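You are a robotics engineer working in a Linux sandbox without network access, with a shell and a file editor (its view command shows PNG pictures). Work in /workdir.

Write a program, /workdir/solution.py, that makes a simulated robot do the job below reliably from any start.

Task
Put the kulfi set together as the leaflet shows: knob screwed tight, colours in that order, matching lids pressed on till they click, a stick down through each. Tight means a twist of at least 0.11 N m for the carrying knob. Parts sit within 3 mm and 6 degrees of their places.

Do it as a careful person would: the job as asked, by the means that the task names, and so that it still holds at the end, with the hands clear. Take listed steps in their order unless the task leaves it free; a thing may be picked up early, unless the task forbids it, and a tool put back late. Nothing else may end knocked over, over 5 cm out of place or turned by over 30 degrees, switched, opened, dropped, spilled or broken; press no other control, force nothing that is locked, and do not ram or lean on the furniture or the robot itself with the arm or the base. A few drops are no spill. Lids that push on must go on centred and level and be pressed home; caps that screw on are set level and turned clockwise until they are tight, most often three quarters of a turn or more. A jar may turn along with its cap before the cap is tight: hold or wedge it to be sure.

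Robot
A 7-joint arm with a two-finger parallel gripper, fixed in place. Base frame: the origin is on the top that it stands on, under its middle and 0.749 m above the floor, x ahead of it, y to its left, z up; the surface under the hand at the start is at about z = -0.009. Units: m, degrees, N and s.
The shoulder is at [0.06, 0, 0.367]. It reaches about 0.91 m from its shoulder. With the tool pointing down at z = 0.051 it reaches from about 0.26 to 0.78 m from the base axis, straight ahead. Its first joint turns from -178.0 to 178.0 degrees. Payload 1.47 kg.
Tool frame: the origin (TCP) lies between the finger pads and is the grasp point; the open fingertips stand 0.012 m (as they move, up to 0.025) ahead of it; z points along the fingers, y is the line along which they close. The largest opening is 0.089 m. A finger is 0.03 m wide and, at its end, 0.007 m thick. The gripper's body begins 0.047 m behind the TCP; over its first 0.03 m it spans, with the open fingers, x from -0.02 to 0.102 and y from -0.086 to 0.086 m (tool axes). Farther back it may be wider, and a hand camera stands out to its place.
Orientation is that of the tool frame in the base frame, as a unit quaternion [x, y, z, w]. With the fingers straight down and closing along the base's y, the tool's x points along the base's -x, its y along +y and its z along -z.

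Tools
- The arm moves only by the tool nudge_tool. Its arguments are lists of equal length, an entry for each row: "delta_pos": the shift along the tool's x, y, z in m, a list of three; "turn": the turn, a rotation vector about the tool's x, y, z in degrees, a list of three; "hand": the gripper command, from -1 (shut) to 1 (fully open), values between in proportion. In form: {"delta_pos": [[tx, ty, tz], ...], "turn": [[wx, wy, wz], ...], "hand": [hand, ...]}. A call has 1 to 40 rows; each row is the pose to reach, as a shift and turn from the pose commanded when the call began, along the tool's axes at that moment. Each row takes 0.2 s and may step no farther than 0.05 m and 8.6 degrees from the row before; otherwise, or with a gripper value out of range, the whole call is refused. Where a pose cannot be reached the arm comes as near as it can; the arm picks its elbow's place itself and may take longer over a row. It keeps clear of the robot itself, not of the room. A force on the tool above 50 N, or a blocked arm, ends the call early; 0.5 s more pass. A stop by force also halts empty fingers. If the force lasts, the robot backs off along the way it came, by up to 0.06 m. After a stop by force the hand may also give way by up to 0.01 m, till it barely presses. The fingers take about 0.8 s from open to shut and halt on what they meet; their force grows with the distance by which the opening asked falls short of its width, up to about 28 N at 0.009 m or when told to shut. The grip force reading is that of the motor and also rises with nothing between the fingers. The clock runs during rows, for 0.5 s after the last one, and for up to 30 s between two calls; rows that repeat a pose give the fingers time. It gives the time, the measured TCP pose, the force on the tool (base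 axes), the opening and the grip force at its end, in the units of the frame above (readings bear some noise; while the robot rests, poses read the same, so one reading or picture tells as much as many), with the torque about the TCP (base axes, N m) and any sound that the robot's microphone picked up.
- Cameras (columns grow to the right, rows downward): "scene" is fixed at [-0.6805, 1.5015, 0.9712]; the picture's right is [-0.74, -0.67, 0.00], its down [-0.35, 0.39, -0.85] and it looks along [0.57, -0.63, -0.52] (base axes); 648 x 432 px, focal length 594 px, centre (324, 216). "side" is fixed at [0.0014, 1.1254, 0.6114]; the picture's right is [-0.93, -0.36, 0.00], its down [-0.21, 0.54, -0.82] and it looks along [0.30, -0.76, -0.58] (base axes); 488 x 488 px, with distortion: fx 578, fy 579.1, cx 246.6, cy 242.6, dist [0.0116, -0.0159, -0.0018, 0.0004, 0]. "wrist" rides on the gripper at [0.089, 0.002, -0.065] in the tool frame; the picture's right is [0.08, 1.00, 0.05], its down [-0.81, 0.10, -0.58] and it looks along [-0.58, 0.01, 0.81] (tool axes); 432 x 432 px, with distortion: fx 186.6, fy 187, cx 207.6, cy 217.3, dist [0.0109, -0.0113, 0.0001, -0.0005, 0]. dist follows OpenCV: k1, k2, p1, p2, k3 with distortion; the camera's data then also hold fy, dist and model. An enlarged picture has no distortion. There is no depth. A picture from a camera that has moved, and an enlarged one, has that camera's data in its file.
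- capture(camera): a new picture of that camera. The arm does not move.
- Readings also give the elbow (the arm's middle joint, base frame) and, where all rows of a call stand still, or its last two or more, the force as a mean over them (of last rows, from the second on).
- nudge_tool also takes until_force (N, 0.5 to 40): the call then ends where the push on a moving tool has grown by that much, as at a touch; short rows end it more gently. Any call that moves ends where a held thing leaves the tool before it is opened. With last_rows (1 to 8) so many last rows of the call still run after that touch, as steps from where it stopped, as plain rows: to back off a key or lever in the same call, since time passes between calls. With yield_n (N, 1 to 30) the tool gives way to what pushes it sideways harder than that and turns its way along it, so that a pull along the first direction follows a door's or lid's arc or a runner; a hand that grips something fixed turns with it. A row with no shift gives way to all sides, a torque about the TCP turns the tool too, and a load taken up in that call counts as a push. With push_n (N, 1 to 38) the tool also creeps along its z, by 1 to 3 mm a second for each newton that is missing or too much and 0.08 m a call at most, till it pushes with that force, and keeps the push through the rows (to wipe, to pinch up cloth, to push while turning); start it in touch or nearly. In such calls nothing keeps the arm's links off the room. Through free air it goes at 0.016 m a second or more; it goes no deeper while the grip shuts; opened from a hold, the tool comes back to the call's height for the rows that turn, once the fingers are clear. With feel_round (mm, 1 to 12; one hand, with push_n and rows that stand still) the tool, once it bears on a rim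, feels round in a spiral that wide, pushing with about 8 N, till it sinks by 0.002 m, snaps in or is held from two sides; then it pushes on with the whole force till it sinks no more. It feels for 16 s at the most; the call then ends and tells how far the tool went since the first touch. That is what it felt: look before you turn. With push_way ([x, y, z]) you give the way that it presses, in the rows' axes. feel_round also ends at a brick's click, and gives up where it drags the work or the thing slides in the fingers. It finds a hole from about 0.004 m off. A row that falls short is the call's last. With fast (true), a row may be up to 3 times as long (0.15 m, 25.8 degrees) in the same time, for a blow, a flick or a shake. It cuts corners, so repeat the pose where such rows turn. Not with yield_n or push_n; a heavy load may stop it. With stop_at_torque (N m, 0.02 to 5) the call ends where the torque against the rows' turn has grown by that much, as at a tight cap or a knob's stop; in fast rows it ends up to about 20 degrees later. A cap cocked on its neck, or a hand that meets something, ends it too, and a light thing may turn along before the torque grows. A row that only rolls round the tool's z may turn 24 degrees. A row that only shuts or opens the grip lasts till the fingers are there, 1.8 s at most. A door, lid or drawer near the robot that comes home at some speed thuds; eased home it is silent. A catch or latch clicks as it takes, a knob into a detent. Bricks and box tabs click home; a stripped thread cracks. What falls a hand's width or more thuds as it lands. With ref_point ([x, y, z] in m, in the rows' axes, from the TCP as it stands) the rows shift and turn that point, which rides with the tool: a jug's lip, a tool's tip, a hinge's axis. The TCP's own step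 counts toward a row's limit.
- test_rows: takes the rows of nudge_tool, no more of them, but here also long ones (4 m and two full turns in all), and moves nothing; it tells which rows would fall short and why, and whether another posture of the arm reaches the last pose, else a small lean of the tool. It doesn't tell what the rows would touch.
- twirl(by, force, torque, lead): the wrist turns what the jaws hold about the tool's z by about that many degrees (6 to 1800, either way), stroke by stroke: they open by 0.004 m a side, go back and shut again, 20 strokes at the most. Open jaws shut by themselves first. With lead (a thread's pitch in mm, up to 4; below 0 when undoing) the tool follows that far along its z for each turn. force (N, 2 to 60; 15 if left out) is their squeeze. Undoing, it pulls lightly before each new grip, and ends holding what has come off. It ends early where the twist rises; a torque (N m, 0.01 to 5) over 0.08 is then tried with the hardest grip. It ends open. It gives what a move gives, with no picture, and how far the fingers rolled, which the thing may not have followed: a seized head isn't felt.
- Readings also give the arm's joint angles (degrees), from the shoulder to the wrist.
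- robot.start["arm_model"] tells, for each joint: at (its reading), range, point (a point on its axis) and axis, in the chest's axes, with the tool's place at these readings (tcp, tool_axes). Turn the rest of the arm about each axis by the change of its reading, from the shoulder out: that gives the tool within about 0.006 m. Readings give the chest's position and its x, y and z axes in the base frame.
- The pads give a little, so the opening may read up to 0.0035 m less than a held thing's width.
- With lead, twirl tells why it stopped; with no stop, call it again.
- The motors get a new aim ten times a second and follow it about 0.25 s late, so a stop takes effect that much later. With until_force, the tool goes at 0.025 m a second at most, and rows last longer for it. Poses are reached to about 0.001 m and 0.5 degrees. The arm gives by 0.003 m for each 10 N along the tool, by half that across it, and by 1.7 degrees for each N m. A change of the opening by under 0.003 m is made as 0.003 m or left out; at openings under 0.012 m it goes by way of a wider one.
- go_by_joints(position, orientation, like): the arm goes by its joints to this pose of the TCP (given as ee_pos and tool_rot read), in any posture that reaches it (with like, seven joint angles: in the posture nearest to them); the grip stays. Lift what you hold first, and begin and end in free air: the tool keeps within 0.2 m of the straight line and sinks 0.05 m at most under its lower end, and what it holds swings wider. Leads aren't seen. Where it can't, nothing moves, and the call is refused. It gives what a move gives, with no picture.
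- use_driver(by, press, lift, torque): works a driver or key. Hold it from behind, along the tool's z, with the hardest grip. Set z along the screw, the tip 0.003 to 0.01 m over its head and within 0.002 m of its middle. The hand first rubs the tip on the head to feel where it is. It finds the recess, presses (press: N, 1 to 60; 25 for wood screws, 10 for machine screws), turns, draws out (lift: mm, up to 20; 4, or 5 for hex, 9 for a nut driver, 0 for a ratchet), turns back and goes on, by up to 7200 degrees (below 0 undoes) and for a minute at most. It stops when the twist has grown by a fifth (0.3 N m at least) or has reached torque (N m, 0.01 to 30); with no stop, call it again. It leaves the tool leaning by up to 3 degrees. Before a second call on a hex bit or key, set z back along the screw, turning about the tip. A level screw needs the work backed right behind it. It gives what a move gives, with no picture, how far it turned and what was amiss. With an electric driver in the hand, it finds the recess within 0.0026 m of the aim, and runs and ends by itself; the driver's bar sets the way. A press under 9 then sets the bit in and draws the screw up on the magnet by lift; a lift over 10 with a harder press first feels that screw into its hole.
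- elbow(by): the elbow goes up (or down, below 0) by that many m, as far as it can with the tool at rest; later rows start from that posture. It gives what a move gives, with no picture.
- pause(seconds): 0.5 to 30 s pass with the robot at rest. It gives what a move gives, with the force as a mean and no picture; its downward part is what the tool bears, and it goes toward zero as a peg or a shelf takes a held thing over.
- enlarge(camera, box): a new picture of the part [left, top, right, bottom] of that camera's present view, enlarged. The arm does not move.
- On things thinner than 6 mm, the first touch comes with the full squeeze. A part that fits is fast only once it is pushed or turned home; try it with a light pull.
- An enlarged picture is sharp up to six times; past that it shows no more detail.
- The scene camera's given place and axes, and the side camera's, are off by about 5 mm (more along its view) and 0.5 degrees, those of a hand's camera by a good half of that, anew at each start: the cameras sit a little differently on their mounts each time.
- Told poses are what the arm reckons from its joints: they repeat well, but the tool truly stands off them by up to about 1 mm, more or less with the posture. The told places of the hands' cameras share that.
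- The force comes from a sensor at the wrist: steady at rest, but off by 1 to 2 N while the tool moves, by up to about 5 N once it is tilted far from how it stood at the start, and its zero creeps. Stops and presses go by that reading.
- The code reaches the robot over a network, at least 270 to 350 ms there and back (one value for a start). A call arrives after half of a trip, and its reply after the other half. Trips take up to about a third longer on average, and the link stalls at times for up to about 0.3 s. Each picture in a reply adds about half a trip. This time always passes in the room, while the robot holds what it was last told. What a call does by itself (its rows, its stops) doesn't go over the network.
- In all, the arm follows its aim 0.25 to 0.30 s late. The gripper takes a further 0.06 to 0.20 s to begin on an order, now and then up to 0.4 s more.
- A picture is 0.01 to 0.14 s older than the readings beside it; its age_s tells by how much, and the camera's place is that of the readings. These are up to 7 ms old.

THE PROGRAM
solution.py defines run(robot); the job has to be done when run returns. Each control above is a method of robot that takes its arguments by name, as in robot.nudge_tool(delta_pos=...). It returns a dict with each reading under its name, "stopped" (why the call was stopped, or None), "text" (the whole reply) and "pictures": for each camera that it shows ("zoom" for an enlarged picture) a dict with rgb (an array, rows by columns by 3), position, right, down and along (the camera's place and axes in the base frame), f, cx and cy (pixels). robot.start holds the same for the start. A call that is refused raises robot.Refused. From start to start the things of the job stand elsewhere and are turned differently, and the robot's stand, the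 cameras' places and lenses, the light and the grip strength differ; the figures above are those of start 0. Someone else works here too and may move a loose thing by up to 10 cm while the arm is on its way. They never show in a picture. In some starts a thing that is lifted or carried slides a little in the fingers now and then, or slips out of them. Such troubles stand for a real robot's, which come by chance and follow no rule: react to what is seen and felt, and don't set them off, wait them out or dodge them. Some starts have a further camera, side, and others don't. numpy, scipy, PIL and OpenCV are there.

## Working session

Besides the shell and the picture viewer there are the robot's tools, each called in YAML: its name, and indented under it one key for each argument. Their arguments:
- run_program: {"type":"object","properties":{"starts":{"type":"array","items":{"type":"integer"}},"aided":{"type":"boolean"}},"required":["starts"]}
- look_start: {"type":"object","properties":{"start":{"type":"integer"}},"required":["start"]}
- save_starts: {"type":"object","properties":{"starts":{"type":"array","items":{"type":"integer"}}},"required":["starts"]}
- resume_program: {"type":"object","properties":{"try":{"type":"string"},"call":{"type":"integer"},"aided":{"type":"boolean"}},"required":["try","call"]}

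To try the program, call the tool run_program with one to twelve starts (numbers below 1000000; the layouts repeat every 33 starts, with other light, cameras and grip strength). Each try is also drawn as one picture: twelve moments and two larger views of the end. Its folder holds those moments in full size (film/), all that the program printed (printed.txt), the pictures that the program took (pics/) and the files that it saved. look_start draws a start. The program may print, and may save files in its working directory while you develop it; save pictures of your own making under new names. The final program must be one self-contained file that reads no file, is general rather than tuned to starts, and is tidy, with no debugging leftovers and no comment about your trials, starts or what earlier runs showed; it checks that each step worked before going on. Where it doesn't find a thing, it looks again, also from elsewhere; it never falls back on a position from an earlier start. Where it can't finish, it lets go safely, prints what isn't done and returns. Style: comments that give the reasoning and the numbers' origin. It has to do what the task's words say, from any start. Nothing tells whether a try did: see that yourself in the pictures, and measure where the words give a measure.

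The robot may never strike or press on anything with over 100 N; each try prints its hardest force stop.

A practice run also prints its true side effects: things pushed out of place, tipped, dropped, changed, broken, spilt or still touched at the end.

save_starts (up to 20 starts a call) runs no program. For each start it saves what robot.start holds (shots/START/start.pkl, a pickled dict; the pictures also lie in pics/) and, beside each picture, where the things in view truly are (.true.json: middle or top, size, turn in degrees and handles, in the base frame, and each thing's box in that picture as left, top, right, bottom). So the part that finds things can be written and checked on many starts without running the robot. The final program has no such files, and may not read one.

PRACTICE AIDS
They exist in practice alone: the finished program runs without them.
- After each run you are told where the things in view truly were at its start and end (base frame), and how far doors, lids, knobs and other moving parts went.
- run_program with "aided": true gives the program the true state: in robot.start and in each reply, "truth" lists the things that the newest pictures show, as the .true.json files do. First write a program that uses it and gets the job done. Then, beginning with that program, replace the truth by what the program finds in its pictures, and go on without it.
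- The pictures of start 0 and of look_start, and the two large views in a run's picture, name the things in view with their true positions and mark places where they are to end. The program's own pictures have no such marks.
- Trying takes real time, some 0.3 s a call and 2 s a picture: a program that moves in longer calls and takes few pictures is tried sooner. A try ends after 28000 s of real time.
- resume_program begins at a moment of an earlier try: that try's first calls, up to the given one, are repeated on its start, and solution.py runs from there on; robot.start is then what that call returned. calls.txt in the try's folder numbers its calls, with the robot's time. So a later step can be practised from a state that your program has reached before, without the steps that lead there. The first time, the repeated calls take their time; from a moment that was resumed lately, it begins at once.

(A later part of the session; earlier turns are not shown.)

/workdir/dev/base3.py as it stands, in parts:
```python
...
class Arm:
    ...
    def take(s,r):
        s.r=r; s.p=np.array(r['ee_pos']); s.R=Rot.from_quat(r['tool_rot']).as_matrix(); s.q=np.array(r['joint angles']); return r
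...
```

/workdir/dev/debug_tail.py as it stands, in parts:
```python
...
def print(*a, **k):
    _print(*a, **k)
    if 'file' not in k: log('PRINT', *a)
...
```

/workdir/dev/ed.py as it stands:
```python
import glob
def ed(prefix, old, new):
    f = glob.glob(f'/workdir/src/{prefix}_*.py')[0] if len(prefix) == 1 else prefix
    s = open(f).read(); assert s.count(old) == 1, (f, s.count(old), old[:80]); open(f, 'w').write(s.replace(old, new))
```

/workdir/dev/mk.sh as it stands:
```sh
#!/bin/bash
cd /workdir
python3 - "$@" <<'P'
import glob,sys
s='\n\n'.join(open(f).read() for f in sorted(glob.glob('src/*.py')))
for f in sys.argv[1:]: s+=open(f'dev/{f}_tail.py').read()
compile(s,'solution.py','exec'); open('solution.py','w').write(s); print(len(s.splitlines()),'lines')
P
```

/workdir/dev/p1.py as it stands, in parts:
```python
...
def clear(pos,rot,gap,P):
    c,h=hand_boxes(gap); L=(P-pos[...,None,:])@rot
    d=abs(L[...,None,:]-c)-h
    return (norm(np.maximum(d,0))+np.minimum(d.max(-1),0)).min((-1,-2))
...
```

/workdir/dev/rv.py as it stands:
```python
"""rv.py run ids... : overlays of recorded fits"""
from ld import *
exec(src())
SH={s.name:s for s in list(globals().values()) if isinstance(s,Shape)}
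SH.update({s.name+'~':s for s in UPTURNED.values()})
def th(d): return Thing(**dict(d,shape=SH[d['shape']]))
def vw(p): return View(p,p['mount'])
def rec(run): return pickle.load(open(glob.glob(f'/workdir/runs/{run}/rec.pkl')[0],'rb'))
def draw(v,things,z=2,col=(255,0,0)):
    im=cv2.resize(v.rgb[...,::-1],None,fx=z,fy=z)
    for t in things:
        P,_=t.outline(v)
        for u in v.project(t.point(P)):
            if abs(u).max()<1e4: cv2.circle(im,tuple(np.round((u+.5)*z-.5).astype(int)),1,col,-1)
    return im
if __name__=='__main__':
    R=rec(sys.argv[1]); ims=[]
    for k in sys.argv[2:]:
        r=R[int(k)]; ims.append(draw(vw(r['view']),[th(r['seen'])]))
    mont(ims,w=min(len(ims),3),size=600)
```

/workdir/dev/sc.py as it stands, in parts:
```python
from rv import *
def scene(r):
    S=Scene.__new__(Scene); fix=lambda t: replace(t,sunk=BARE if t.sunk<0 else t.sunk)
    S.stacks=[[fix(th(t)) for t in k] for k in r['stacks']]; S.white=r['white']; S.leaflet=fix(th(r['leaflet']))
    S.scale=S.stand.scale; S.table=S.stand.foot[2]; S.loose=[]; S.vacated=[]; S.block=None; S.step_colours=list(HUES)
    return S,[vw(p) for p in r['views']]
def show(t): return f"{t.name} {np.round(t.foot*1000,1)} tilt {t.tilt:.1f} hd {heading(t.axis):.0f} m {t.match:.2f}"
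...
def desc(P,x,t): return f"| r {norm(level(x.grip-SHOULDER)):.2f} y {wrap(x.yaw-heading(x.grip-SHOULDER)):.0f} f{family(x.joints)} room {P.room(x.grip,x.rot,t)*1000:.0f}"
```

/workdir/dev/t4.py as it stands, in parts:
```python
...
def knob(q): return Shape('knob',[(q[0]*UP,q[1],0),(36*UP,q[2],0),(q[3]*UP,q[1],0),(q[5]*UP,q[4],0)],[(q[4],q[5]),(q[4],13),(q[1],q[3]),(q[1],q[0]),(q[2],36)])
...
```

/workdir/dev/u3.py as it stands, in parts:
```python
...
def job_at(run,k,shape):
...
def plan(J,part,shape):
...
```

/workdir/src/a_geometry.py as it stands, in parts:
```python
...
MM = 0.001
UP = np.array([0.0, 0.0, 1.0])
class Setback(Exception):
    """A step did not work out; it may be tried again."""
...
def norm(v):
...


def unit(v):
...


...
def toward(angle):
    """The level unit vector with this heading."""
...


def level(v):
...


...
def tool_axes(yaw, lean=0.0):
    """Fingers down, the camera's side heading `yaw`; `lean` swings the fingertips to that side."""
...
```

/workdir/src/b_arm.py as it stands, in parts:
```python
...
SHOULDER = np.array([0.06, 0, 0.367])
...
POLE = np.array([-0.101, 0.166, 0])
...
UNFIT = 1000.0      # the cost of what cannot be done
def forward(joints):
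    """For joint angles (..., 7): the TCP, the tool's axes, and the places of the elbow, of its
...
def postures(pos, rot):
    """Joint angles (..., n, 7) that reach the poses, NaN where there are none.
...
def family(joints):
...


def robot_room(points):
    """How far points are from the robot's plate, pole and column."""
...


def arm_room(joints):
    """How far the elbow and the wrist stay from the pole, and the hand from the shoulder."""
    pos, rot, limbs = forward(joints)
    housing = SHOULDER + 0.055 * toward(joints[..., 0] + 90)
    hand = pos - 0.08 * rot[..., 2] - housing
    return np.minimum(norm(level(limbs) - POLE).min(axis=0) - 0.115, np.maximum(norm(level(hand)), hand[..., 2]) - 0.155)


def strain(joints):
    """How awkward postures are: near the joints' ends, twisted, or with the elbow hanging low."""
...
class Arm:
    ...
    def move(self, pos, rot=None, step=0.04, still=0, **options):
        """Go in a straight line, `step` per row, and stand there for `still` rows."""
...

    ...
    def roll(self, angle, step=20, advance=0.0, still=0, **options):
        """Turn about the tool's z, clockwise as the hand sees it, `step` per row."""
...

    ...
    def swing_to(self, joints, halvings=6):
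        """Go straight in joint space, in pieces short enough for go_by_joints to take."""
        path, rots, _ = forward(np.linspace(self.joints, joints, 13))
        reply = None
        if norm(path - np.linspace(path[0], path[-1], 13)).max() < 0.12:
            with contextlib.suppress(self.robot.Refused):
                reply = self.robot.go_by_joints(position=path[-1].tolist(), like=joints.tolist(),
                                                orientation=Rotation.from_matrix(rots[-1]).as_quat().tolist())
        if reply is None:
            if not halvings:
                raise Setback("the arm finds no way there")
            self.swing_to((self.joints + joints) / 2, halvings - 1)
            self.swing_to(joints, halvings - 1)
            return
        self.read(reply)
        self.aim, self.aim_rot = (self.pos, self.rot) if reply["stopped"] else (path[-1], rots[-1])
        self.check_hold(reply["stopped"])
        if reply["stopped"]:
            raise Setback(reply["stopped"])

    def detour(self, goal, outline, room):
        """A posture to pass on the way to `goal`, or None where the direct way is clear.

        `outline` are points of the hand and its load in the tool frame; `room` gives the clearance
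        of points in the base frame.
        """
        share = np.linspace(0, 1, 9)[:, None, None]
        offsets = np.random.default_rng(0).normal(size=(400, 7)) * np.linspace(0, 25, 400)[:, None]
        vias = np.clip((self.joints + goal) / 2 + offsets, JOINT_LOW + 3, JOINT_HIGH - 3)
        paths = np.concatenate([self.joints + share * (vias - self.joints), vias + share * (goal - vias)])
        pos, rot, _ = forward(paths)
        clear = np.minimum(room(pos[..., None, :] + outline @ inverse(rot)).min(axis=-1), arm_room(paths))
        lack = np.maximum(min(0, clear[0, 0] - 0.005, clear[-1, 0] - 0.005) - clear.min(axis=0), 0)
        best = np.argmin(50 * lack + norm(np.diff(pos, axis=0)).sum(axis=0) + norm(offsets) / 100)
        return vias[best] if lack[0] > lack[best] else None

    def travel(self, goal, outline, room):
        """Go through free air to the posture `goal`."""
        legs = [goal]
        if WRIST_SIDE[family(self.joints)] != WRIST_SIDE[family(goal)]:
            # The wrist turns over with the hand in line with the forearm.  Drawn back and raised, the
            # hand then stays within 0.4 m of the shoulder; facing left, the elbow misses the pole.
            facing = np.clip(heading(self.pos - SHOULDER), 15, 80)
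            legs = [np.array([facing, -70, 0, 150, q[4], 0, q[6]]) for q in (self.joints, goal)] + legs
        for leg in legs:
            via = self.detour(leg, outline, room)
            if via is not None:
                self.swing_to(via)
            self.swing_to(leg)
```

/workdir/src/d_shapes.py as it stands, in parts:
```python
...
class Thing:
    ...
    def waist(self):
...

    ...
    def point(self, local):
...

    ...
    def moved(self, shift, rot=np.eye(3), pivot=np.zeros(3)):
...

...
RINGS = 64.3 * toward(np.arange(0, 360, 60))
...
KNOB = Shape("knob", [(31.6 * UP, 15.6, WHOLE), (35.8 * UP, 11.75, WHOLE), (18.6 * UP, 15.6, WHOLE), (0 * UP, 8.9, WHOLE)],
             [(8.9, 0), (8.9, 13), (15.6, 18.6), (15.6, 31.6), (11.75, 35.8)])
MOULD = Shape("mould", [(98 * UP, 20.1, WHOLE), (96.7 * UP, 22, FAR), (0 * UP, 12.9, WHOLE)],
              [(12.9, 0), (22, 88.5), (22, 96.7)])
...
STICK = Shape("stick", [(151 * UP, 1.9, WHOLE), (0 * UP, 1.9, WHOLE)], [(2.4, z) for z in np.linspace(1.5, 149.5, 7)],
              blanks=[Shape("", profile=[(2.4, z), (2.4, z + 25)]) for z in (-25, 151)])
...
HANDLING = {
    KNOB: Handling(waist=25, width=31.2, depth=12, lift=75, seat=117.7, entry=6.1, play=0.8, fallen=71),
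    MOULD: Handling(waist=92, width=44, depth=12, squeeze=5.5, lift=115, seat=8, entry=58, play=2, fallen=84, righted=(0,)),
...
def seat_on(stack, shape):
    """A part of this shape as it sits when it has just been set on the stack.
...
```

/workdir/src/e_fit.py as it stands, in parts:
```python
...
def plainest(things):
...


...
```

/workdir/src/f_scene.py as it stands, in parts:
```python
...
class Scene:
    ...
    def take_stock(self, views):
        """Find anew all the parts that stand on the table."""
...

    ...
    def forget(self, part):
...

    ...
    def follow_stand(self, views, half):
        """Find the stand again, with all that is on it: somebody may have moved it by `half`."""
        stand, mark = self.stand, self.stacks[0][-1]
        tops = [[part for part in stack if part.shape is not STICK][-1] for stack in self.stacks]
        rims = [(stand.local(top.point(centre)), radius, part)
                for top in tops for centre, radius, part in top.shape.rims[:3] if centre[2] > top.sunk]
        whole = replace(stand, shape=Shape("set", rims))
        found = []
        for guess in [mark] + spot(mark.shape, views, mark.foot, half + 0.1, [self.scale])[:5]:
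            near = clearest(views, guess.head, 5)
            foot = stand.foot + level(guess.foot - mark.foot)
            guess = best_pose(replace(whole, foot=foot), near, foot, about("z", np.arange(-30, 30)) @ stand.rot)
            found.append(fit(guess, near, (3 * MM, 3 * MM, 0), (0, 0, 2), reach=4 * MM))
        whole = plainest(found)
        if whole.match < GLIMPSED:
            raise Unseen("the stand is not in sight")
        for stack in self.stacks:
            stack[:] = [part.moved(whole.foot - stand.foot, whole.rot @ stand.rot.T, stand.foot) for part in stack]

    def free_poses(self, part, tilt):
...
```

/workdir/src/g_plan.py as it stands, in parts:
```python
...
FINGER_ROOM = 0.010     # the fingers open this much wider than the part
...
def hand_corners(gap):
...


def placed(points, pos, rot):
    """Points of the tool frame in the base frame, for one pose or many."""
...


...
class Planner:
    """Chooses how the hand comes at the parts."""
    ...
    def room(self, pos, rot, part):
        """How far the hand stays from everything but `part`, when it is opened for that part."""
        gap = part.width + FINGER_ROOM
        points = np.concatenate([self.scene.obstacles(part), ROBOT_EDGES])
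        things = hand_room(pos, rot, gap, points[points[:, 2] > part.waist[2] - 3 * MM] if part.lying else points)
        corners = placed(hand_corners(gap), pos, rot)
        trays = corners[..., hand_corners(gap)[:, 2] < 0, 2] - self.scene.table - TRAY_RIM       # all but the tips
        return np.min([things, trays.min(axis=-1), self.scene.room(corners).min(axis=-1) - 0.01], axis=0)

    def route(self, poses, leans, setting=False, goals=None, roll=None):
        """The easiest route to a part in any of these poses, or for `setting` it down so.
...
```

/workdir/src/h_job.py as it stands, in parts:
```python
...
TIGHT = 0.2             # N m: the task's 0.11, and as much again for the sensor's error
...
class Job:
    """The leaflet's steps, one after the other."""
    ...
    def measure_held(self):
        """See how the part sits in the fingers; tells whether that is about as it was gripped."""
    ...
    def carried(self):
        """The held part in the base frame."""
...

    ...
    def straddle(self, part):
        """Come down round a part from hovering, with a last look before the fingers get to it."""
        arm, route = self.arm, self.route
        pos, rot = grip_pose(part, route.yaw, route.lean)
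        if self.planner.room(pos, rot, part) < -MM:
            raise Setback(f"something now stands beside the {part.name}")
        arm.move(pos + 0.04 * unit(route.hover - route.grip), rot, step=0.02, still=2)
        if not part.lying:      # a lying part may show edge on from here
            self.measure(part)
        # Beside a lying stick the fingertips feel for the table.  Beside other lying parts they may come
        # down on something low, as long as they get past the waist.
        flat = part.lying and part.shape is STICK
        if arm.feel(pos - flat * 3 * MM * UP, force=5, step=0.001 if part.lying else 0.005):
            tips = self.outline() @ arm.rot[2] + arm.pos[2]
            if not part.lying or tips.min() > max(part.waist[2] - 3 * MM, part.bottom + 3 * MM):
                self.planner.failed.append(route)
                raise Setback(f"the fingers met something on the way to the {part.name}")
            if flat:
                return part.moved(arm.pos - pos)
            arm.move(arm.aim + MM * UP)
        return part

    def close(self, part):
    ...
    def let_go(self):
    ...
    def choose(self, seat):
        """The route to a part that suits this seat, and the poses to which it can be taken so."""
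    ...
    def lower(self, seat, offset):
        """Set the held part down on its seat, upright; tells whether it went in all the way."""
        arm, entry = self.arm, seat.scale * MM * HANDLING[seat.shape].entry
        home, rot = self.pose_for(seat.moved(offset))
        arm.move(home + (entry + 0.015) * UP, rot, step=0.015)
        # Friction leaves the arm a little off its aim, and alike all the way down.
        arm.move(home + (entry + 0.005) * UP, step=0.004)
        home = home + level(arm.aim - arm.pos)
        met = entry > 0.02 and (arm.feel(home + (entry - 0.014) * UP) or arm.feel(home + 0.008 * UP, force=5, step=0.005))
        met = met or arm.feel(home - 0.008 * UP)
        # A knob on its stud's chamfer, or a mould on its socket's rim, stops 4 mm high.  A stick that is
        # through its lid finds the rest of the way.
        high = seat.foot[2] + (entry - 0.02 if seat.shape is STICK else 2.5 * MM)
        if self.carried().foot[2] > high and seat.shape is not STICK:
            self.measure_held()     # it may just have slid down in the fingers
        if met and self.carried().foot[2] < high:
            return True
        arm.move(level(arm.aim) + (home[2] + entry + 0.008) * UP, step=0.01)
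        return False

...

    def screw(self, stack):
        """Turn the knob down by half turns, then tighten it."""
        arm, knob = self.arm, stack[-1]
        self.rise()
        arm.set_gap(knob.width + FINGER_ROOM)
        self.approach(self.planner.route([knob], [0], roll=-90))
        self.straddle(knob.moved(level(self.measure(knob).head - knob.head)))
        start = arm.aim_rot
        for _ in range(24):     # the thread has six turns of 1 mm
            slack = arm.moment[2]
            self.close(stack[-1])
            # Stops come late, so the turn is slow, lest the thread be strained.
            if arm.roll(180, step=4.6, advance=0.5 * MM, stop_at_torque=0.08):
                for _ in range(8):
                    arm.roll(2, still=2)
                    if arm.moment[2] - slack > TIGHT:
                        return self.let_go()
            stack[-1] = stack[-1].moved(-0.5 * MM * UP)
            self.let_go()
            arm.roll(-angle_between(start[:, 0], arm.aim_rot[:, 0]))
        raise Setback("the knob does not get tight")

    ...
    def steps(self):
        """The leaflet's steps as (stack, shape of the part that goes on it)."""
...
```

```bash
cd /workdir/dev; python3 - <<'P'
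from ed import ed
ed('b','''    """How far the elbow and the wrist stay from the pole, and the hand from the shoulder."""
    pos, rot, limbs = forward(joints)
    housing = SHOULDER + 0.055 * toward(joints[..., 0] + 90)
    hand = pos - 0.08 * rot[..., 2] - housing
    return np.minimum(norm(level(limbs) - POLE).min(axis=0) - 0.115, np.maximum(norm(level(hand)), hand[..., 2]) - 0.155)
''','''    """How far the elbow, the forearm and the wrist stay from the pole, and the hand from the shoulder."""
    pos, rot, limbs = forward(joints)
    forearm = np.linspace(limbs[0], limbs[-1], 7)[1:-1]
    housing = SHOULDER + 0.055 * toward(joints[..., 0] + 90)
    hand = pos - 0.08 * rot[..., 2] - housing
    return np.min([norm(level(limbs) - POLE).min(axis=0) - 0.115, norm(level(forearm) - POLE).min(axis=0) - 0.09,
                   np.maximum(norm(level(hand)), hand[..., 2]) - 0.155], axis=0)
''')
ed('b','''.min(axis=-1), arm_room(paths))''','''.min(axis=-1), arm_room(paths) - 0.015)''')
ed('b','''        for leg in legs:
            via = self.detour(leg, outline, room)
            if via is not None:
                self.swing_to(via)
            self.swing_to(leg)
''','''        passed = []
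        for leg in legs:
            for joints in self.detour(leg, outline, room):
                passed.append(self.joints)
                if not self.swing_to(joints):
                    for joints in reversed(passed):     # from a dead end, other ways are barred too
                        self.swing_to(joints)
                    raise Setback("the arm finds no way there")
''')
ed('b','''        """A posture to pass on the way to `goal`, or None where the direct way is clear.
''','''        """The postures by which to get to `goal`: that alone where the direct way is clear.
''')
ed('b','''return vias[best] if lack[0] > lack[best] else None''','''return [vias[best], goal] if lack[0] > lack[best] else [goal]''')
ed('b','''        """Go straight in joint space, in pieces short enough for go_by_joints to take."""''','''        """Go straight in joint space, in pieces that go_by_joints takes; tells whether it took them all."""''')
ed('b','''            if not halvings:
                raise Setback("the arm finds no way there")
            self.swing_to((self.joints + joints) / 2, halvings - 1)
            self.swing_to(joints, halvings - 1)
            return
''','''            return halvings > 0 and all(self.swing_to(end, halvings - 1) for end in ((self.joints + joints) / 2, joints))
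''')
ed('b','''            raise Setback(reply["stopped"])

    def detour''','''            raise Setback(reply["stopped"])
        return True

    def detour''')
ed('g','''        return np.min([things, trays.min(axis=-1), self.scene.room(corners).min(axis=-1) - 0.01], axis=0)''',
'''        fixtures = np.minimum(self.scene.room(corners) - 0.01, robot_room(corners))
        return np.min([things, trays.min(axis=-1), fixtures.min(axis=-1)], axis=0)''')
ed('h','''        # Beside a lying stick the fingertips feel for the table.  Beside other lying parts they may come
        # down on something low, as long as they get past the waist.
''','''        # Beside a lying stick the fingertips feel for the table.  Beside other parts they may come down
        # on something low, such as a tray's rim, as long as they get past the waist.
''')
ed('h','''if not part.lying or tips.min() >''','''if tips.min() >''')
ed('h','''        # A knob on its stud's chamfer, or a mould on its socket's rim, stops 4 mm high.  A stick that is
        # through its lid finds the rest of the way.
        high = seat.foot[2] + (entry - 0.02 if seat.shape is STICK else 2.5 * MM)
        if self.carried().foot[2] > high and seat.shape is not STICK:
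            self.measure_held()     # it may just have slid down in the fingers
        if met and self.carried().foot[2] < high:
            return True
''','''        # A knob on its stud's chamfer, or a mould on its socket's rim, stops over 3 mm high.  A stick
        # that is through its lid finds the rest of the way.
        high = seat.foot[2] + (entry - 0.02 if seat.shape is STICK else 2.5 * MM)
        if self.carried().foot[2] > high and seat.shape is not STICK:
            self.measure_held()     # it may just have slid down in the fingers
        if met and self.carried().foot[2] < high:
            return True
        arm.move(arm.aim + 5 * MM * UP, step=0.002, still=2)
        if arm.force[2] < self.free_force[2] - 4:       # what holds against a light pull has caught after all
            arm.move(arm.aim - 5 * MM * UP, step=0.001)
            return True
''')
ed('d','seat=117.7, entry=6.1','seat=118.7, entry=5.1')
ed('h','''    def screw(self, stack):
        """Turn the knob down by half turns, then tighten it."""''','''    def turn_knob(self, slack):
        """Turn the held knob by half a turn at most; tells whether it got tight.  `slack` is the torque's
        reading with nothing in touch."""
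        arm = self.arm
        # Stops come late, so the turn is slow, lest the thread be strained.
        if arm.roll(180, step=4.6, advance=0.5 * MM, stop_at_torque=0.08):
            for _ in range(8):
                arm.roll(2, still=2)
                if arm.moment[2] - slack > TIGHT:
                    return True
        return False

    def free_rings(self):
        """Where the robot's plate overhangs a ring, carry the stand out from under it by the held knob.
        The table is free toward the leaflet, and 0.04 m leave the stand within its place."""
        arm, scene = self.arm, self.scene
        shifts = np.outer(np.linspace(0, 0.04, 21), unit(level(scene.leaflet.rot[:, 1])))
        room = robot_room(scene.stand.point(RINGS) + shifts[:, None]).min(axis=1)
        shift = shifts[np.minimum(room, 0.036).argmax()]        # a lid's radius and 10 mm
        if shift.any():
            for way in (6 * MM * UP, shift, -6 * MM * UP):
                arm.move(arm.aim + way, step=0.002, still=2)
            scene.move_stand(scene.stand.moved(shift))

    def screw(self, stack):
        """Turn the knob down by half turns till it is tight."""''')
ed('h','''        for _ in range(24):     # the thread has six turns of 1 mm
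            slack = arm.moment[2]
            self.close(stack[-1])
            # Stops come late, so the turn is slow, lest the thread be strained.
            if arm.roll(180, step=4.6, advance=0.5 * MM, stop_at_torque=0.08):
                for _ in range(8):
                    arm.roll(2, still=2)
                    if arm.moment[2] - slack > TIGHT:
                        return self.let_go()
            stack[-1] = stack[-1].moved(-0.5 * MM * UP)
            self.let_go()
''','''        for _ in range(24):     # the thread has five to eight turns of 1 mm
            slack = arm.moment[2]
            self.close(stack[-1])
            try:
                if self.turn_knob(slack):
                    return self.free_rings()
            finally:
                self.let_go()
            stack[-1] = stack[-1].moved(-0.5 * MM * UP)
''')
ed('f','''        for stack in self.stacks:
            stack[:] = [part.moved(whole.foot - stand.foot, whole.rot @ stand.rot.T, stand.foot) for part in stack]
''','''        self.move_stand(whole)

    def move_stand(self, now):
        """Note that the stand, with all that is on it, has the pose of `now`."""
        stand = self.stand
        for stack in self.stacks:
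            stack[:] = [part.moved(now.foot - stand.foot, now.rot @ stand.rot.T, stand.foot) for part in stack]
''')
P
./mk.sh; cat > v6.py <<'P'
from u3 import *
J,st=job_at('035_start248',95,MOULD); p=plainest(st); plan(J,p,MOULD)
R=rec('035_start238'); S,V=scene(R[0]); S.take_stock(V)
shifts = np.outer(np.linspace(0, 0.04, 21), unit(level(S.leaflet.rot[:, 1])))
room = robot_room(S.stand.point(RINGS) + shifts[:, None]).min(axis=1); sh=shifts[np.minimum(room, 0.036).argmax()]; print(sh,norm(sh))
S.stacks[0].append(seat_on(S.stacks[0],KNOB)); S.move_stand(S.stand.moved(sh))
J=Job.__new__(Job); J.scene=S; J.planner=Planner(S,A)
for stack,shape in J.steps()[1:]:
    seat=seat_on(stack,shape); r,g=J.choose(seat); S.forget(r.part); o=J.planner.route([seat],[r.lean],setting=True); stack.append(seat)
    print(shape.name,r.lean,seat in g,desc(J.planner,r,r.part),desc(J.planner,o,seat),round(o.cost,1),'plate',round(robot_room(placed(hand_corners(seat.width+FINGER_ROOM),o.grip,o.rot)).min()*1000))
P
python3 v6.py
```

```text
1775 lines
  stray True green mould [-116.   416.2    9.9] tilt 84.4 hd -104 m 0.72
  stray True green mould [-136.7  327.9   27.8] tilt 97.9 hd 84 m 0.41
20.912001609802246
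pick lean -60.0 tilt 34 | r 0.39 y 83 f0 room 13 direct 5.0
[0.0259 0.022  0.    ] 0.034
mould 0.0 True | r 0.33 y 4 f0 room 15 | r 0.27 y -42 f0 room 8 1.6 plate 8
mould 0.0 True | r 0.45 y 47 f0 room 17 | r 0.33 y -21 f0 room 12 0.2 plate 79
mould 0.0 True | r 0.51 y -16 f0 room 19 | r 0.27 y 51 f0 room 12 0.9 plate 35
mould 0.0 True | r 0.54 y 15 f0 room 20 | r 0.33 y 30 f0 room 13 0.2 plate 61
mould 0.0 True | r 0.38 y 2 f0 room 17 | r 0.23 y -51 f0 room 2 5.2 plate 17
mould -10.0 True | r 0.43 y -6 f0 room 20 | r 0.36 y -1 f0 room 3 2.8 plate 93
lid -5.0 True | r 0.27 y -14 f0 room 15 | r 0.36 y -1 f0 room 6 1.5 plate 93
lid 0.0 True | r 0.30 y -151 f0 room 20 | r 0.33 y -1 f0 room 6 1.3 plate 72
lid -10.0 True | r 0.21 y 3 f0 room 20 | r 0.34 y -0 f0 room 5 1.9 plate 76
lid 0.0 True | r 0.42 y 1 f0 room 20 | r 0.27 y -9 f0 room 6 1.9 plate 58
lid 0.0 True | r 0.33 y 0 f0 room 20 | r 0.27 y 8 f0 room 6 2.0 plate 24
lid -10.0 True | r 0.31 y 1 f0 room 20 | r 0.24 y -1 f0 room 5 2.4 plate 12
stick -10.0 True | r 0.47 y -44 f0 room 12 | r 0.24 y -1 f0 room 16 1.1 plate 31
stick -5.0 True | r 0.48 y -21 f0 room 17 | r 0.27 y -2 f0 room 17 0.7 plate 34
stick -5.0 True | r 0.52 y 87 f0 room 12 | r 0.27 y 1 f0 room 17 0.6 plate 76
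stick 0.0 True | r 0.55 y -59 f0 room 13 | r 0.33 y -0 f0 room 18 0.1 plate 75
stick 0.0 True | r 0.56 y 4 f0 room 20 | r 0.33 y -1 f0 room 18 0.1 plate 85Traceback (most recent call last):
  File "/workdir/dev/v6.py", line 9, in <module>
    seat=seat_on(stack,shape); r,g=J.choose(seat); S.forget(r.part); o=J.planner.route([seat],[r.lean],setting=True); stack.append(seat)
                                   ~~~~~~~~^^^^^^
  File "<string>", line 1568, in choose
rv.Unseen: no stick is in sight
```

```bash
cd /workdir/dev; python3 - <<'P'
from ed import ed
ed('h','''        arm.move(arm.aim + 5 * MM * UP, step=0.002, still=2)
        if arm.force[2] < self.free_force[2] - 4:       # what holds against a light pull has caught after all
            arm.move(arm.aim - 5 * MM * UP, step=0.001)
            return True
''','''        if seat.shape is KNOB:      # if it holds against a light pull, its thread has caught after all
            arm.move(arm.aim + 3 * MM * UP, step=MM, still=2)
            if arm.force[2] < self.free_force[2] - 3:
                arm.move(arm.aim - 3 * MM * UP, step=MM)
                return True
''')
P
./mk.sh debug; cp -r ../src ../backup/src_037
```

```text
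1853 lines
```

run_program:
  starts: [238,248,249,251,252,260,271]

```text
start 238: the program ran to its end; ended at 1398 s after 699 calls; force stops 0; side effects: none; picture: runs/037_start238/film.png
truly, at the start (base frame, m): kulfi stand middle [0.179, 0.237, 0.057], turned -58.0 degrees; green kulfi mould middle [-0.166, 0.49, 0.044], turned -51.0 degrees; bamboo stick middle [0.139, 0.478, 0.077], turned -70.0 degrees; yellow kulfi mould middle [0.034, 0.453, 0.048], turned -76.0 degrees; bamboo stick middle [0.108, 0.464, 0.077], turned -62.0 degrees; pink kulfi mould middle [0.074, 0.383, 0.048], turned -118.0 degrees; bamboo stick middle [0.121, 0.521, 0.077], turned -35.0 degrees; green kulfi mould middle [0.003, 0.509, 0.048], turned -134.0 degrees; bamboo stick middle [0.088, 0.503, 0.077], turned -62.0 degrees; yellow kulfi mould middle [0.026, 0.326, 0.048], turned 166.0 degrees; bamboo stick middle [0.099, 0.557, 0.077], turned -30.0 degrees; pink kulfi mould middle [-0.127, 0.382, 0.044], turned 177.0 degrees; bamboo stick middle [0.07, 0.546, 0.077], turned -131.0 degrees; carrying knob middle [0.403, 0.147, 0.017], turned -109.0 degrees; green mould lid middle [0.478, -0.007, 0.011], turned 112.0 degrees; yellow mould lid middle [0.388, -0.001, 0.011], turned -134.0 degrees
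truly, at the end (base frame, m): kulfi stand middle [0.204, 0.259, 0.057], turned -59.0 degrees; green kulfi mould middle [0.171, 0.312, 0.052], turned -120.0 degrees; bamboo stick middle [0.173, 0.204, 0.081], turned -80.0 degrees; yellow kulfi mould middle [0.267, 0.26, 0.052], turned 27.0 degrees; bamboo stick middle [0.237, 0.204, 0.081], turned -2.0 degrees; pink kulfi mould middle [0.173, 0.204, 0.052], turned -5.0 degrees; bamboo stick middle [0.267, 0.26, 0.081], turned -62.0 degrees; green kulfi mould middle [0.237, 0.205, 0.052], turned 163.0 degrees; bamboo stick middle [0.141, 0.257, 0.081], turned -80.0 degrees; yellow kulfi mould middle [0.141, 0.258, 0.052], turned 69.0 degrees; bamboo stick middle [0.235, 0.314, 0.081], turned -72.0 degrees; pink kulfi mould middle [0.234, 0.314, 0.052], turned 127.0 degrees; bamboo stick middle [0.172, 0.313, 0.081], turned -151.0 degrees; carrying knob middle [0.204, 0.259, 0.124], turned 36.0 degrees; green mould lid middle [0.237, 0.205, 0.103], turned 166.0 degrees; yellow mould lid middle [0.141, 0.258, 0.103], turned -59.0 degrees

start 248: the program ran to its end; ended at 1458 s after 763 calls; force stops 0; side effects: none; picture: runs/037_start248/film.png
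truly, at the start (base frame, m): kulfi stand middle [0.318, 0.249, 0.056], turned -67.0 degrees; pink kulfi mould middle [0.251, 0.438, 0.048], turned 117.0 degrees; bamboo stick middle [0.381, 0.484, 0.075], turned -86.0 degrees; yellow kulfi mould middle [0.196, 0.417, 0.048], turned 65.0 degrees; bamboo stick middle [0.349, 0.485, 0.075], turned -86.0 degrees; green kulfi mould middle [0.006, 0.493, 0.043], turned -125.0 degrees; bamboo stick middle [0.373, 0.525, 0.075], turned -58.0 degrees; pink kulfi mould middle [0.156, 0.52, 0.048], turned 90.0 degrees; bamboo stick middle [0.346, 0.527, 0.075], turned -86.0 degrees; yellow kulfi mould middle [0.271, 0.583, 0.048], turned -59.0 degrees; bamboo stick middle [0.372, 0.567, 0.075], turned -71.0 degrees; green kulfi mould middle [0.243, 0.494, 0.048], turned -26.0 degrees; bamboo stick middle [0.343, 0.565, 0.075], turned -86.0 degrees; carrying knob middle [0.246, 0.086, 0.019], turned 78.0 degrees; pink mould lid middle [0.26, -0.014, 0.013], turned 111.0 degrees; yellow mould lid middle [0.411, -0.056, 0.013], turned 23.0 degrees
truly, at the end (base frame, m): kulfi stand middle [0.319, 0.249, 0.056], turned -67.0 degrees; pink kulfi mould middle [0.342, 0.194, 0.051], turned 27.0 degrees; bamboo stick middle [0.26, 0.256, 0.079], turned -98.0 degrees; yellow kulfi mould middle [0.26, 0.256, 0.051], turned 95.0 degrees; bamboo stick middle [0.283, 0.202, 0.079], turned -110.0 degrees; green kulfi mould middle [0.282, 0.201, 0.051], turned -155.0 degrees; bamboo stick middle [0.296, 0.304, 0.079], turned -64.0 degrees; pink kulfi mould middle [0.297, 0.303, 0.051], turned 40.0 degrees; bamboo stick middle [0.341, 0.194, 0.079], turned -72.0 degrees; yellow kulfi mould middle [0.377, 0.241, 0.051], turned -79.0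 degrees; bamboo stick middle [0.354, 0.296, 0.079], turned -81.0 degrees; green kulfi mould middle [0.355, 0.296, 0.051], turned -60.0 degrees; bamboo stick middle [0.377, 0.241, 0.079], turned -105.0 degrees; carrying knob middle [0.319, 0.249, 0.119], turned 27.0 degrees; pink mould lid middle [0.297, 0.303, 0.1], turned 151.0 degrees; yellow mould lid middle [0.26, 0.256, 0.1], turned -9.0 degrees
605 it slipped out of the fingers

start 249: the program ran to its end; ended at 1421 s after 733 calls; force stops 0; side effects: none; picture: runs/037_start249/film.png
truly, at the start (base frame, m): kulfi stand middle [0.247, 0.345, 0.053], turned -55.0 degrees; green kulfi mould middle [0.084, 0.686, 0.04], turned -64.0 degrees; bamboo stick middle [0.347, 0.618, 0.073], turned -70.0 degrees; pink kulfi mould middle [0.253, 0.716, 0.044], turned -68.0 degrees; bamboo stick middle [0.315, 0.614, 0.073], turned -96.0 degrees; yellow kulfi mould middle [0.227, 0.639, 0.044], turned -151.0 degrees; bamboo stick middle [0.339, 0.662, 0.073], turned -85.0 degrees; green kulfi mould middle [0.149, 0.559, 0.044], turned -171.0 degrees; bamboo stick middle [0.306, 0.659, 0.073], turned -85.0 degrees; pink kulfi mould middle [-0.041, 0.709, 0.04], turned -175.0 degrees; bamboo stick middle [0.34, 0.704, 0.073], turned -53.0 degrees; yellow kulfi mould middle [0.258, 0.545, 0.044], turned 68.0 degrees; bamboo stick middle [0.305, 0.703, 0.073], turned -128.0 degrees; carrying knob middle [0.374, 0.084, 0.014], turned 138.0 degrees; green mould lid middle [0.373, 0.02, 0.008], turned 38.0 degrees; pink mould lid middle [0.347, 0.166, 0.008], turned 70.0 degrees
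truly, at the end (base frame, m): kulfi stand middle [0.247, 0.346, 0.053], turned -54.0 degrees; green kulfi mould middle [0.211, 0.396, 0.048], turned 178.0 degrees; bamboo stick middle [0.185, 0.341, 0.077], turned -119.0 degrees; pink kulfi mould middle [0.307, 0.352, 0.048], turned 111.0 degrees; bamboo stick middle [0.221, 0.29, 0.077], turned -106.0 degrees; yellow kulfi mould middle [0.271, 0.402, 0.048], turned -112.0 degrees; bamboo stick middle [0.211, 0.397, 0.077], turned -124.0 degrees; green kulfi mould middle [0.283, 0.296, 0.048], turned 159.0 degrees; bamboo stick middle [0.283, 0.296, 0.077], turned -56.0 degrees; pink kulfi mould middle [0.185, 0.341, 0.048], turned 126.0 degrees; bamboo stick middle [0.271, 0.402, 0.077], turned -34.0 degrees; yellow kulfi mould middle [0.221, 0.29, 0.048], turned 120.0 degrees; bamboo stick middle [0.308, 0.353, 0.077], turned -173.0 degrees; carrying knob middle [0.247, 0.346, 0.118], turned -132.0 degrees; green mould lid middle [0.283, 0.296, 0.099], turned 80.0 degrees; pink mould lid middle [0.185, 0.341, 0.099], turned 111.0 degrees
552 it slipped out of the fingers

start 251: the program ran to its end; ended at 1653 s after 866 calls; force stops 0; side effects: none; picture: runs/037_start251/film.png
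truly, at the start (base frame, m): kulfi stand middle [0.248, 0.107, 0.064], turned -84.0 degrees; pink kulfi mould middle [0.252, 0.265, 0.053], turned 133.0 degrees; bamboo stick middle [0.334, 0.34, 0.086], turned -61.0 degrees; green kulfi mould middle [0.133, 0.259, 0.053], turned -47.0 degrees; bamboo stick middle [0.296, 0.333, 0.086], turned -77.0 degrees; yellow kulfi mould middle [0.187, 0.35, 0.053], turned -52.0 degrees; bamboo stick middle [0.321, 0.39, 0.086], turned -77.0 degrees; pink kulfi mould middle [0.019, 0.363, 0.05], turned -49.0 degrees; bamboo stick middle [0.29, 0.379, 0.086], turned -89.0 degrees; green kulfi mould middle [0.181, 0.444, 0.053], turned -112.0 degrees; bamboo stick middle [0.314, 0.437, 0.086], turned -40.0 degrees; yellow kulfi mould middle [0.095, 0.414, 0.053], turned 128.0 degrees; bamboo stick middle [0.278, 0.428, 0.086], turned -78.0 degrees; carrying knob middle [0.28, -0.069, 0.02], turned -48.0 degrees; pink mould lid middle [0.38, -0.15, 0.013], turned 150.0 degrees; green mould lid middle [0.209, -0.116, 0.013], turned 1.0 degrees
truly, at the end (base frame, m): kulfi stand middle [0.248, 0.107, 0.064], turned -84.0 degrees; pink kulfi mould middle [0.255, 0.038, 0.058], turned 73.0 degrees; bamboo stick middle [0.191, 0.066, 0.091], turned -63.0 degrees; green kulfi mould middle [0.184, 0.135, 0.058], turned -146.0 degrees; bamboo stick middle [0.256, 0.038, 0.091], turned -104.0 degrees; yellow kulfi mould middle [0.192, 0.066, 0.058], turned 76.0 degrees; bamboo stick middle [0.241, 0.176, 0.091], turned -128.0 degrees; pink kulfi mould middle [0.241, 0.176, 0.058], turned -108.0 degrees; bamboo stick middle [0.185, 0.135, 0.091], turned -89.0 degrees; green kulfi mould middle [0.311, 0.08, 0.058], turned 96.0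 degrees; bamboo stick middle [0.304, 0.148, 0.091], turned -75.0 degrees; yellow kulfi mould middle [0.304, 0.147, 0.058], turned -63.0 degrees; bamboo stick middle [0.312, 0.08, 0.091], turned -88.0 degrees; carrying knob middle [0.248, 0.107, 0.137], turned 61.0 degrees; pink mould lid middle [0.255, 0.038, 0.115], turned 177.0 degrees; green mould lid middle [0.311, 0.08, 0.115], turned 23.0 degrees
473 the pink lid is not where it should be
718 the stick is no longer where it was

start 252: the program ran to its end; ended at 1329 s after 682 calls; force stops 0; side effects: none; picture: runs/037_start252/film.png
truly, at the start (base frame, m): kulfi stand middle [0.389, -0.135, 0.057], turned -164.0 degrees; pink kulfi mould middle [0.597, 0.077, 0.047], turned 178.0 degrees; bamboo stick middle [0.682, -0.049, 0.078], turned 27.0 degrees; yellow kulfi mould middle [0.598, 0.006, 0.047], turned 81.0 degrees; bamboo stick middle [0.703, -0.083, 0.078], turned 74.0 degrees; green kulfi mould middle [0.476, 0.047, 0.047], turned 30.0 degrees; bamboo stick middle [0.639, -0.07, 0.078], turned 41.0 degrees; pink kulfi mould middle [0.512, 0.2, 0.043], turned 117.0 degrees; bamboo stick middle [0.66, -0.104, 0.078], turned 70.0 degrees; yellow kulfi mould middle [0.656, 0.042, 0.047], turned 160.0 degrees; bamboo stick middle [0.597, -0.092, 0.078], turned 33.0 degrees; green kulfi mould middle [0.538, -0.03, 0.047], turned -104.0 degrees; bamboo stick middle [0.614, -0.124, 0.078], turned 27.0 degrees; carrying knob middle [0.265, -0.269, 0.014], turned -89.0 degrees; pink mould lid middle [0.266, -0.345, 0.007], turned 45.0 degrees; yellow mould lid middle [0.146, -0.275, 0.007], turned -3.0 degrees
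truly, at the end (base frame, m): kulfi stand middle [0.389, -0.135, 0.057], turned -164.0 degrees; pink kulfi mould middle [0.454, -0.117, 0.051], turned -125.0 degrees; bamboo stick middle [0.455, -0.116, 0.083], turned 7.0 degrees; yellow kulfi mould middle [0.407, -0.069, 0.051], turned 132.0 degrees; bamboo stick middle [0.437, -0.181, 0.083], turned 73.0 degrees; green kulfi mould middle [0.342, -0.087, 0.051], turned -170.0 degrees; bamboo stick middle [0.407, -0.069, 0.083], turned 41.0 degrees; pink kulfi mould middle [0.325, -0.153, 0.051], turned -13.0 degrees; bamboo stick middle [0.373, -0.2, 0.083], turned 37.0 degrees; yellow kulfi mould middle [0.373, -0.2, 0.051], turned 149.0 degrees; bamboo stick middle [0.342, -0.087, 0.083], turned 34.0 degrees; green kulfi mould middle [0.438, -0.181, 0.051], turned -24.0 degrees; bamboo stick middle [0.326, -0.153, 0.083], turned 18.0 degrees; carrying knob middle [0.389, -0.135, 0.128], turned 96.0 degrees; pink mould lid middle [0.454, -0.117, 0.107], turned 63.0 degrees; yellow mould lid middle [0.373, -0.2, 0.107], turned -4.0 degrees

start 260: the program ran to its end; ended at 1464 s after 747 calls; force stops 0; side effects: none; picture: runs/037_start260/film.png
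truly, at the start (base frame, m): kulfi stand middle [0.427, 0.025, 0.058], turned -128.0 degrees; yellow kulfi mould middle [0.633, 0.167, 0.048], turned -59.0 degrees; bamboo stick middle [0.658, 0.061, 0.08], turned -154.0 degrees; pink kulfi mould middle [0.715, 0.233, 0.048], turned 44.0 degrees; bamboo stick middle [0.64, 0.098, 0.08], turned -149.0 degrees; green kulfi mould middle [0.451, 0.386, 0.044], turned -49.0 degrees; bamboo stick middle [0.704, 0.087, 0.08], turned -168.0 degrees; yellow kulfi mould middle [0.622, 0.266, 0.048], turned -47.0 degrees; bamboo stick middle [0.687, 0.116, 0.08], turned -154.0 degrees; pink kulfi mould middle [0.573, 0.14, 0.048], turned -6.0 degrees; bamboo stick middle [0.743, 0.105, 0.08], turned -135.0 degrees; green kulfi mould middle [0.535, 0.202, 0.048], turned 36.0 degrees; bamboo stick middle [0.731, 0.143, 0.08], turned -162.0 degrees; carrying knob middle [0.286, -0.336, 0.015], turned -43.0 degrees; yellow mould lid middle [0.288, -0.078, 0.008], turned 44.0 degrees; pink mould lid middle [0.255, -0.21, 0.008], turned 93.0 degrees
truly, at the end (base frame, m): kulfi stand middle [0.427, 0.026, 0.058], turned -128.0 degrees; yellow kulfi mould middle [0.385, -0.029, 0.053], turned -77.0 degrees; bamboo stick middle [0.385, -0.029, 0.085], turned -153.0 degrees; pink kulfi mould middle [0.454, -0.038, 0.053], turned 29.0 degrees; bamboo stick middle [0.36, 0.034, 0.085], turned -151.0 degrees; green kulfi mould middle [0.496, 0.016, 0.053], turned -80.0 degrees; bamboo stick middle [0.454, -0.038, 0.085], turned -87.0 degrees; yellow kulfi mould middle [0.469, 0.081, 0.053], turned -70.0 degrees; bamboo stick middle [0.402, 0.09, 0.085], turned -155.0 degrees; pink kulfi mould middle [0.401, 0.09, 0.053], turned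 24.0 degrees; bamboo stick middle [0.496, 0.016, 0.085], turned -146.0 degrees; green kulfi mould middle [0.36, 0.035, 0.053], turned -159.0 degrees; bamboo stick middle [0.47, 0.081, 0.085], turned -161.0 degrees; carrying knob middle [0.427, 0.026, 0.131], turned -76.0 degrees; yellow mould lid middle [0.385, -0.029, 0.109], turned 37.0 degrees; pink mould lid middle [0.454, -0.038, 0.109], turned 164.0 degrees
356 the yellow lid is not where it should be

start 271: the program ran to its end; ended at 1220 s after 643 calls; force stops 0; side effects: none; picture: runs/037_start271/film.png
truly, at the start (base frame, m): kulfi stand middle [0.179, 0.237, 0.057], turned -58.0 degrees; green kulfi mould middle [-0.166, 0.49, 0.044], turned -51.0 degrees; bamboo stick middle [0.139, 0.478, 0.077], turned -70.0 degrees; yellow kulfi mould middle [0.034, 0.453, 0.048], turned -76.0 degrees; bamboo stick middle [0.108, 0.464, 0.077], turned -62.0 degrees; pink kulfi mould middle [0.074, 0.383, 0.048], turned -118.0 degrees; bamboo stick middle [0.121, 0.521, 0.077], turned -35.0 degrees; green kulfi mould middle [0.003, 0.509, 0.048], turned -134.0 degrees; bamboo stick middle [0.088, 0.503, 0.077], turned -62.0 degrees; yellow kulfi mould middle [0.026, 0.326, 0.048], turned 166.0 degrees; bamboo stick middle [0.099, 0.557, 0.077], turned -30.0 degrees; pink kulfi mould middle [-0.127, 0.382, 0.044], turned 177.0 degrees; bamboo stick middle [0.07, 0.546, 0.077], turned -131.0 degrees; carrying knob middle [0.403, 0.147, 0.017], turned -109.0 degrees; green mould lid middle [0.478, -0.007, 0.011], turned 112.0 degrees; yellow mould lid middle [0.388, -0.001, 0.011], turned -134.0 degrees
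truly, at the end (base frame, m): kulfi stand middle [0.205, 0.259, 0.057], turned -59.0 degrees; green kulfi mould middle [0.172, 0.314, 0.052], turned -120.0 degrees; bamboo stick middle [0.139, 0.478, 0.077], turned -70.0 degrees; yellow kulfi mould middle [0.268, 0.261, 0.052], turned -116.0 degrees; bamboo stick middle [0.108, 0.464, 0.077], turned -62.0 degrees; pink kulfi mould middle [0.175, 0.203, 0.052], turned -7.0 degrees; bamboo stick middle [0.121, 0.521, 0.077], turned -35.0 degrees; green kulfi mould middle [0.237, 0.205, 0.052], turned 166.0 degrees; bamboo stick middle [0.088, 0.503, 0.077], turned -62.0 degrees; yellow kulfi mould middle [0.142, 0.258, 0.052], turned 66.0 degrees; bamboo stick middle [0.099, 0.557, 0.077], turned -30.0 degrees; pink kulfi mould middle [-0.127, 0.382, 0.044], turned 177.0 degrees; bamboo stick middle [0.07, 0.546, 0.077], turned -131.0 degrees; carrying knob middle [0.205, 0.259, 0.124], turned 37.0 degrees; green mould lid middle [0.478, -0.007, 0.011], turned 112.0 degrees; yellow mould lid middle [0.388, -0.001, 0.011], turned -134.0 degrees
319 the arm finds no way there
326 the arm finds no way there
333 the arm finds no way there
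404 the arm finds no way there
415 the arm finds no way there
423 the arm finds no way there
498 the arm finds no way there
509 the arm finds no way there
517 the arm finds no way there
588 the arm finds no way there
Stopped: the arm finds no way there.  Not fitted: 1 x mould, 6 x lid, 6 x stick
```

```bash
cd /workdir/dev; awk -F'[][ ]' '$2>=308 && $2<426' ../runs/037_start271/log.txt | grep -E "approach|REFUSED|SETBACK|persist|follow" | cut -c1-200 | sed 's/go_by_joints it found no way there; nothing moved//' | awk '{if($3=="REFUSED"){r=$0}else{if(r)print r; r=""; print}}' | head -40; echo; grep -E "approach.* grip \[-1[26]" -A12 ../runs/037_start238/log.txt | grep -E "approach|REFUSED|close" | cut -c1-160 | head -12
```

```text
[311 687s] persist> ======== pink mould r 0.359 real 745
[313 691s] approach> grip [-127.2  380.7  100.4] yaw -176 lean 0 q [-156.  -43.  -73.  125.  -43.   75. -150.]
[317 700s] REFUSED  [ -81.  -24.  -38.  144.  -26.   76. -126.]
[319 706s] SETBACK Setback the arm finds no way there
[320 708s] approach> grip [-127.2  380.7  100.4] yaw 154 lean 0 q [-156.  -43.  -73.  125.  -43.   75. -120.]
[324 718s] REFUSED  [ -87.  -24.  -38.  143.  -26.   76. -107.]
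[326 724s] SETBACK Setback the arm finds no way there
[327 726s] approach> grip [-127.2  380.7  100.4] yaw 124 lean 0 q [-156.  -43.  -73.  125.  -43.   75.  -90.]
[331 736s] REFUSED  [-82. -24. -37. 144. -25.  76. -84.]
[333 742s] SETBACK Setback the arm finds no way there
[377 796s] follow_stand black stand [203.5 258.7  -3.1] tilt 0.0 m 0.73 yaw -59.0
[393 824s] follow_stand black stand [204.6 258.3  -3.1] tilt 0.0 m 0.73 yaw -59.6
[394 844s] approach> grip [-127.3  380.5   97.2] yaw 94 lean 0 q [-156.  -43.  -73.  125.  -43.   75.  -60.]
[400 857s] REFUSED  [-91. -16. -58. 125. -26.  69. -84.]
[404 865s] SETBACK Setback the arm finds no way there
[405 867s] approach> grip [-127.3  380.5   97.2] yaw 64 lean 0 q [-156.  -43.  -73.  125.  -43.   75.  -30.]
[411 882s] REFUSED  [-92. -16. -57. 124. -26.  69. -61.]
[415 891s] SETBACK Setback the arm finds no way there
[416 893s] approach> grip [-127.3  380.5   97.2] yaw 34 lean 0 q [-156.  -43.  -73.  125.  -43.   75.    0.]
[420 902s] REFUSED  [-61. -24. -58. 142. -10.  94. -45.]
[423 910s] SETBACK Setback the arm finds no way there

[204 485s] approach> grip [-169.3  493.2   91.1] yaw 65 lean 0 q [ 66.  24.  57. 100. -22.  68. -50.]
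[207 491s] approach at [ 71.  32.  51. 108. -31.  55. -44.]
[212 498s] close opening 41.2 of 43.1 held [  0.   -1.  102.1] F [-0.  -0.5  0.8] q [ 77.  43.  41. 109. -41.  43. -38.]
[212 498s] approach> grip [171.3 312.8 105.4] yaw 40 lean -0 q [ 69. -26.   1. 144.   0.  62. -40.]
[218 511s] approach at [ 67. -18.   3. 153.   1.  45. -41.]
```

```bash
cd /workdir/dev; grep -E "approach.* grip \[-12" -A22 ../runs/037_start238/log.txt | grep -E "approach|REFUSED|close" | cut -c1-160 | head -12; ./mk.sh; cat > v7.py <<'P'
from sc import *
np.set_printoptions(precision=0,suppress=True,linewidth=200)
for z in (0.1,0.215,0.31):
  for lean in (0,-15,15):
    out=[]
    for yaw in range(-180,180,10):
        rot=tool_axes(yaw,lean); q=postures(np.array([-0.127,0.381,z]),rot); s=strain(q); s[abs(q[:,0]+q[:,2]-116)>150]=UNFIT
        for f in range(5):
            t=np.where(family(q)==f,s,UNFIT); k=t.argmin()
            if t[k]<UNFIT: out.append((f,round(t[k],2),yaw,q[k],round(arm_room(q[k])*1000)))
    o=[x for x in out if x[0]==0]
    print(z,lean,len(o),len(out),o and min(o,key=lambda x:x[1])[1:])
P
python3 v7.py
```

```text
1776 lines
0.1 0 36 72 (np.float64(0.3), -180, array([ 74.,  24.,  39., 137., -33.,  28., -40.]), 40)
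0.1 -15 36 100 (np.float64(0.0), 30, array([ 68.,  26.,  41., 136.,  -4.,  27.,  80.]), 60)
0.1 15 36 100 (np.float64(0.0), -150, array([  68.,   26.,   41.,  136.,   -4.,   27., -100.]), 60)
0.215 0 36 72 (np.float64(0.28), -180, array([ 30.,  24.,  88., 134., -32.,  50., -40.]), 46)
0.215 -15 24 81 (np.float64(0.0), 20, array([ 26.,  15.,  85., 137.,   1.,  42.,  90.]), 47)
0.215 15 24 80 (np.float64(0.0), -160, array([ 26.,  15.,  85., 137.,   1.,  42., -90.]), 47)
0.31 0 35 71 (np.float64(3.16), -180, array([  -0., -100.,   54.,  120.,   80.,  126., -120.]), 9)
0.31 -15 30 74 (np.float64(0.01), 70, array([ 28.,  16.,  89., 117.,  -5.,  73.,  50.]), 48)
0.31 15 30 76 (np.float64(0.01), -110, array([  28.,   16.,   89.,  117.,   -5.,   73., -130.]), 48)
```

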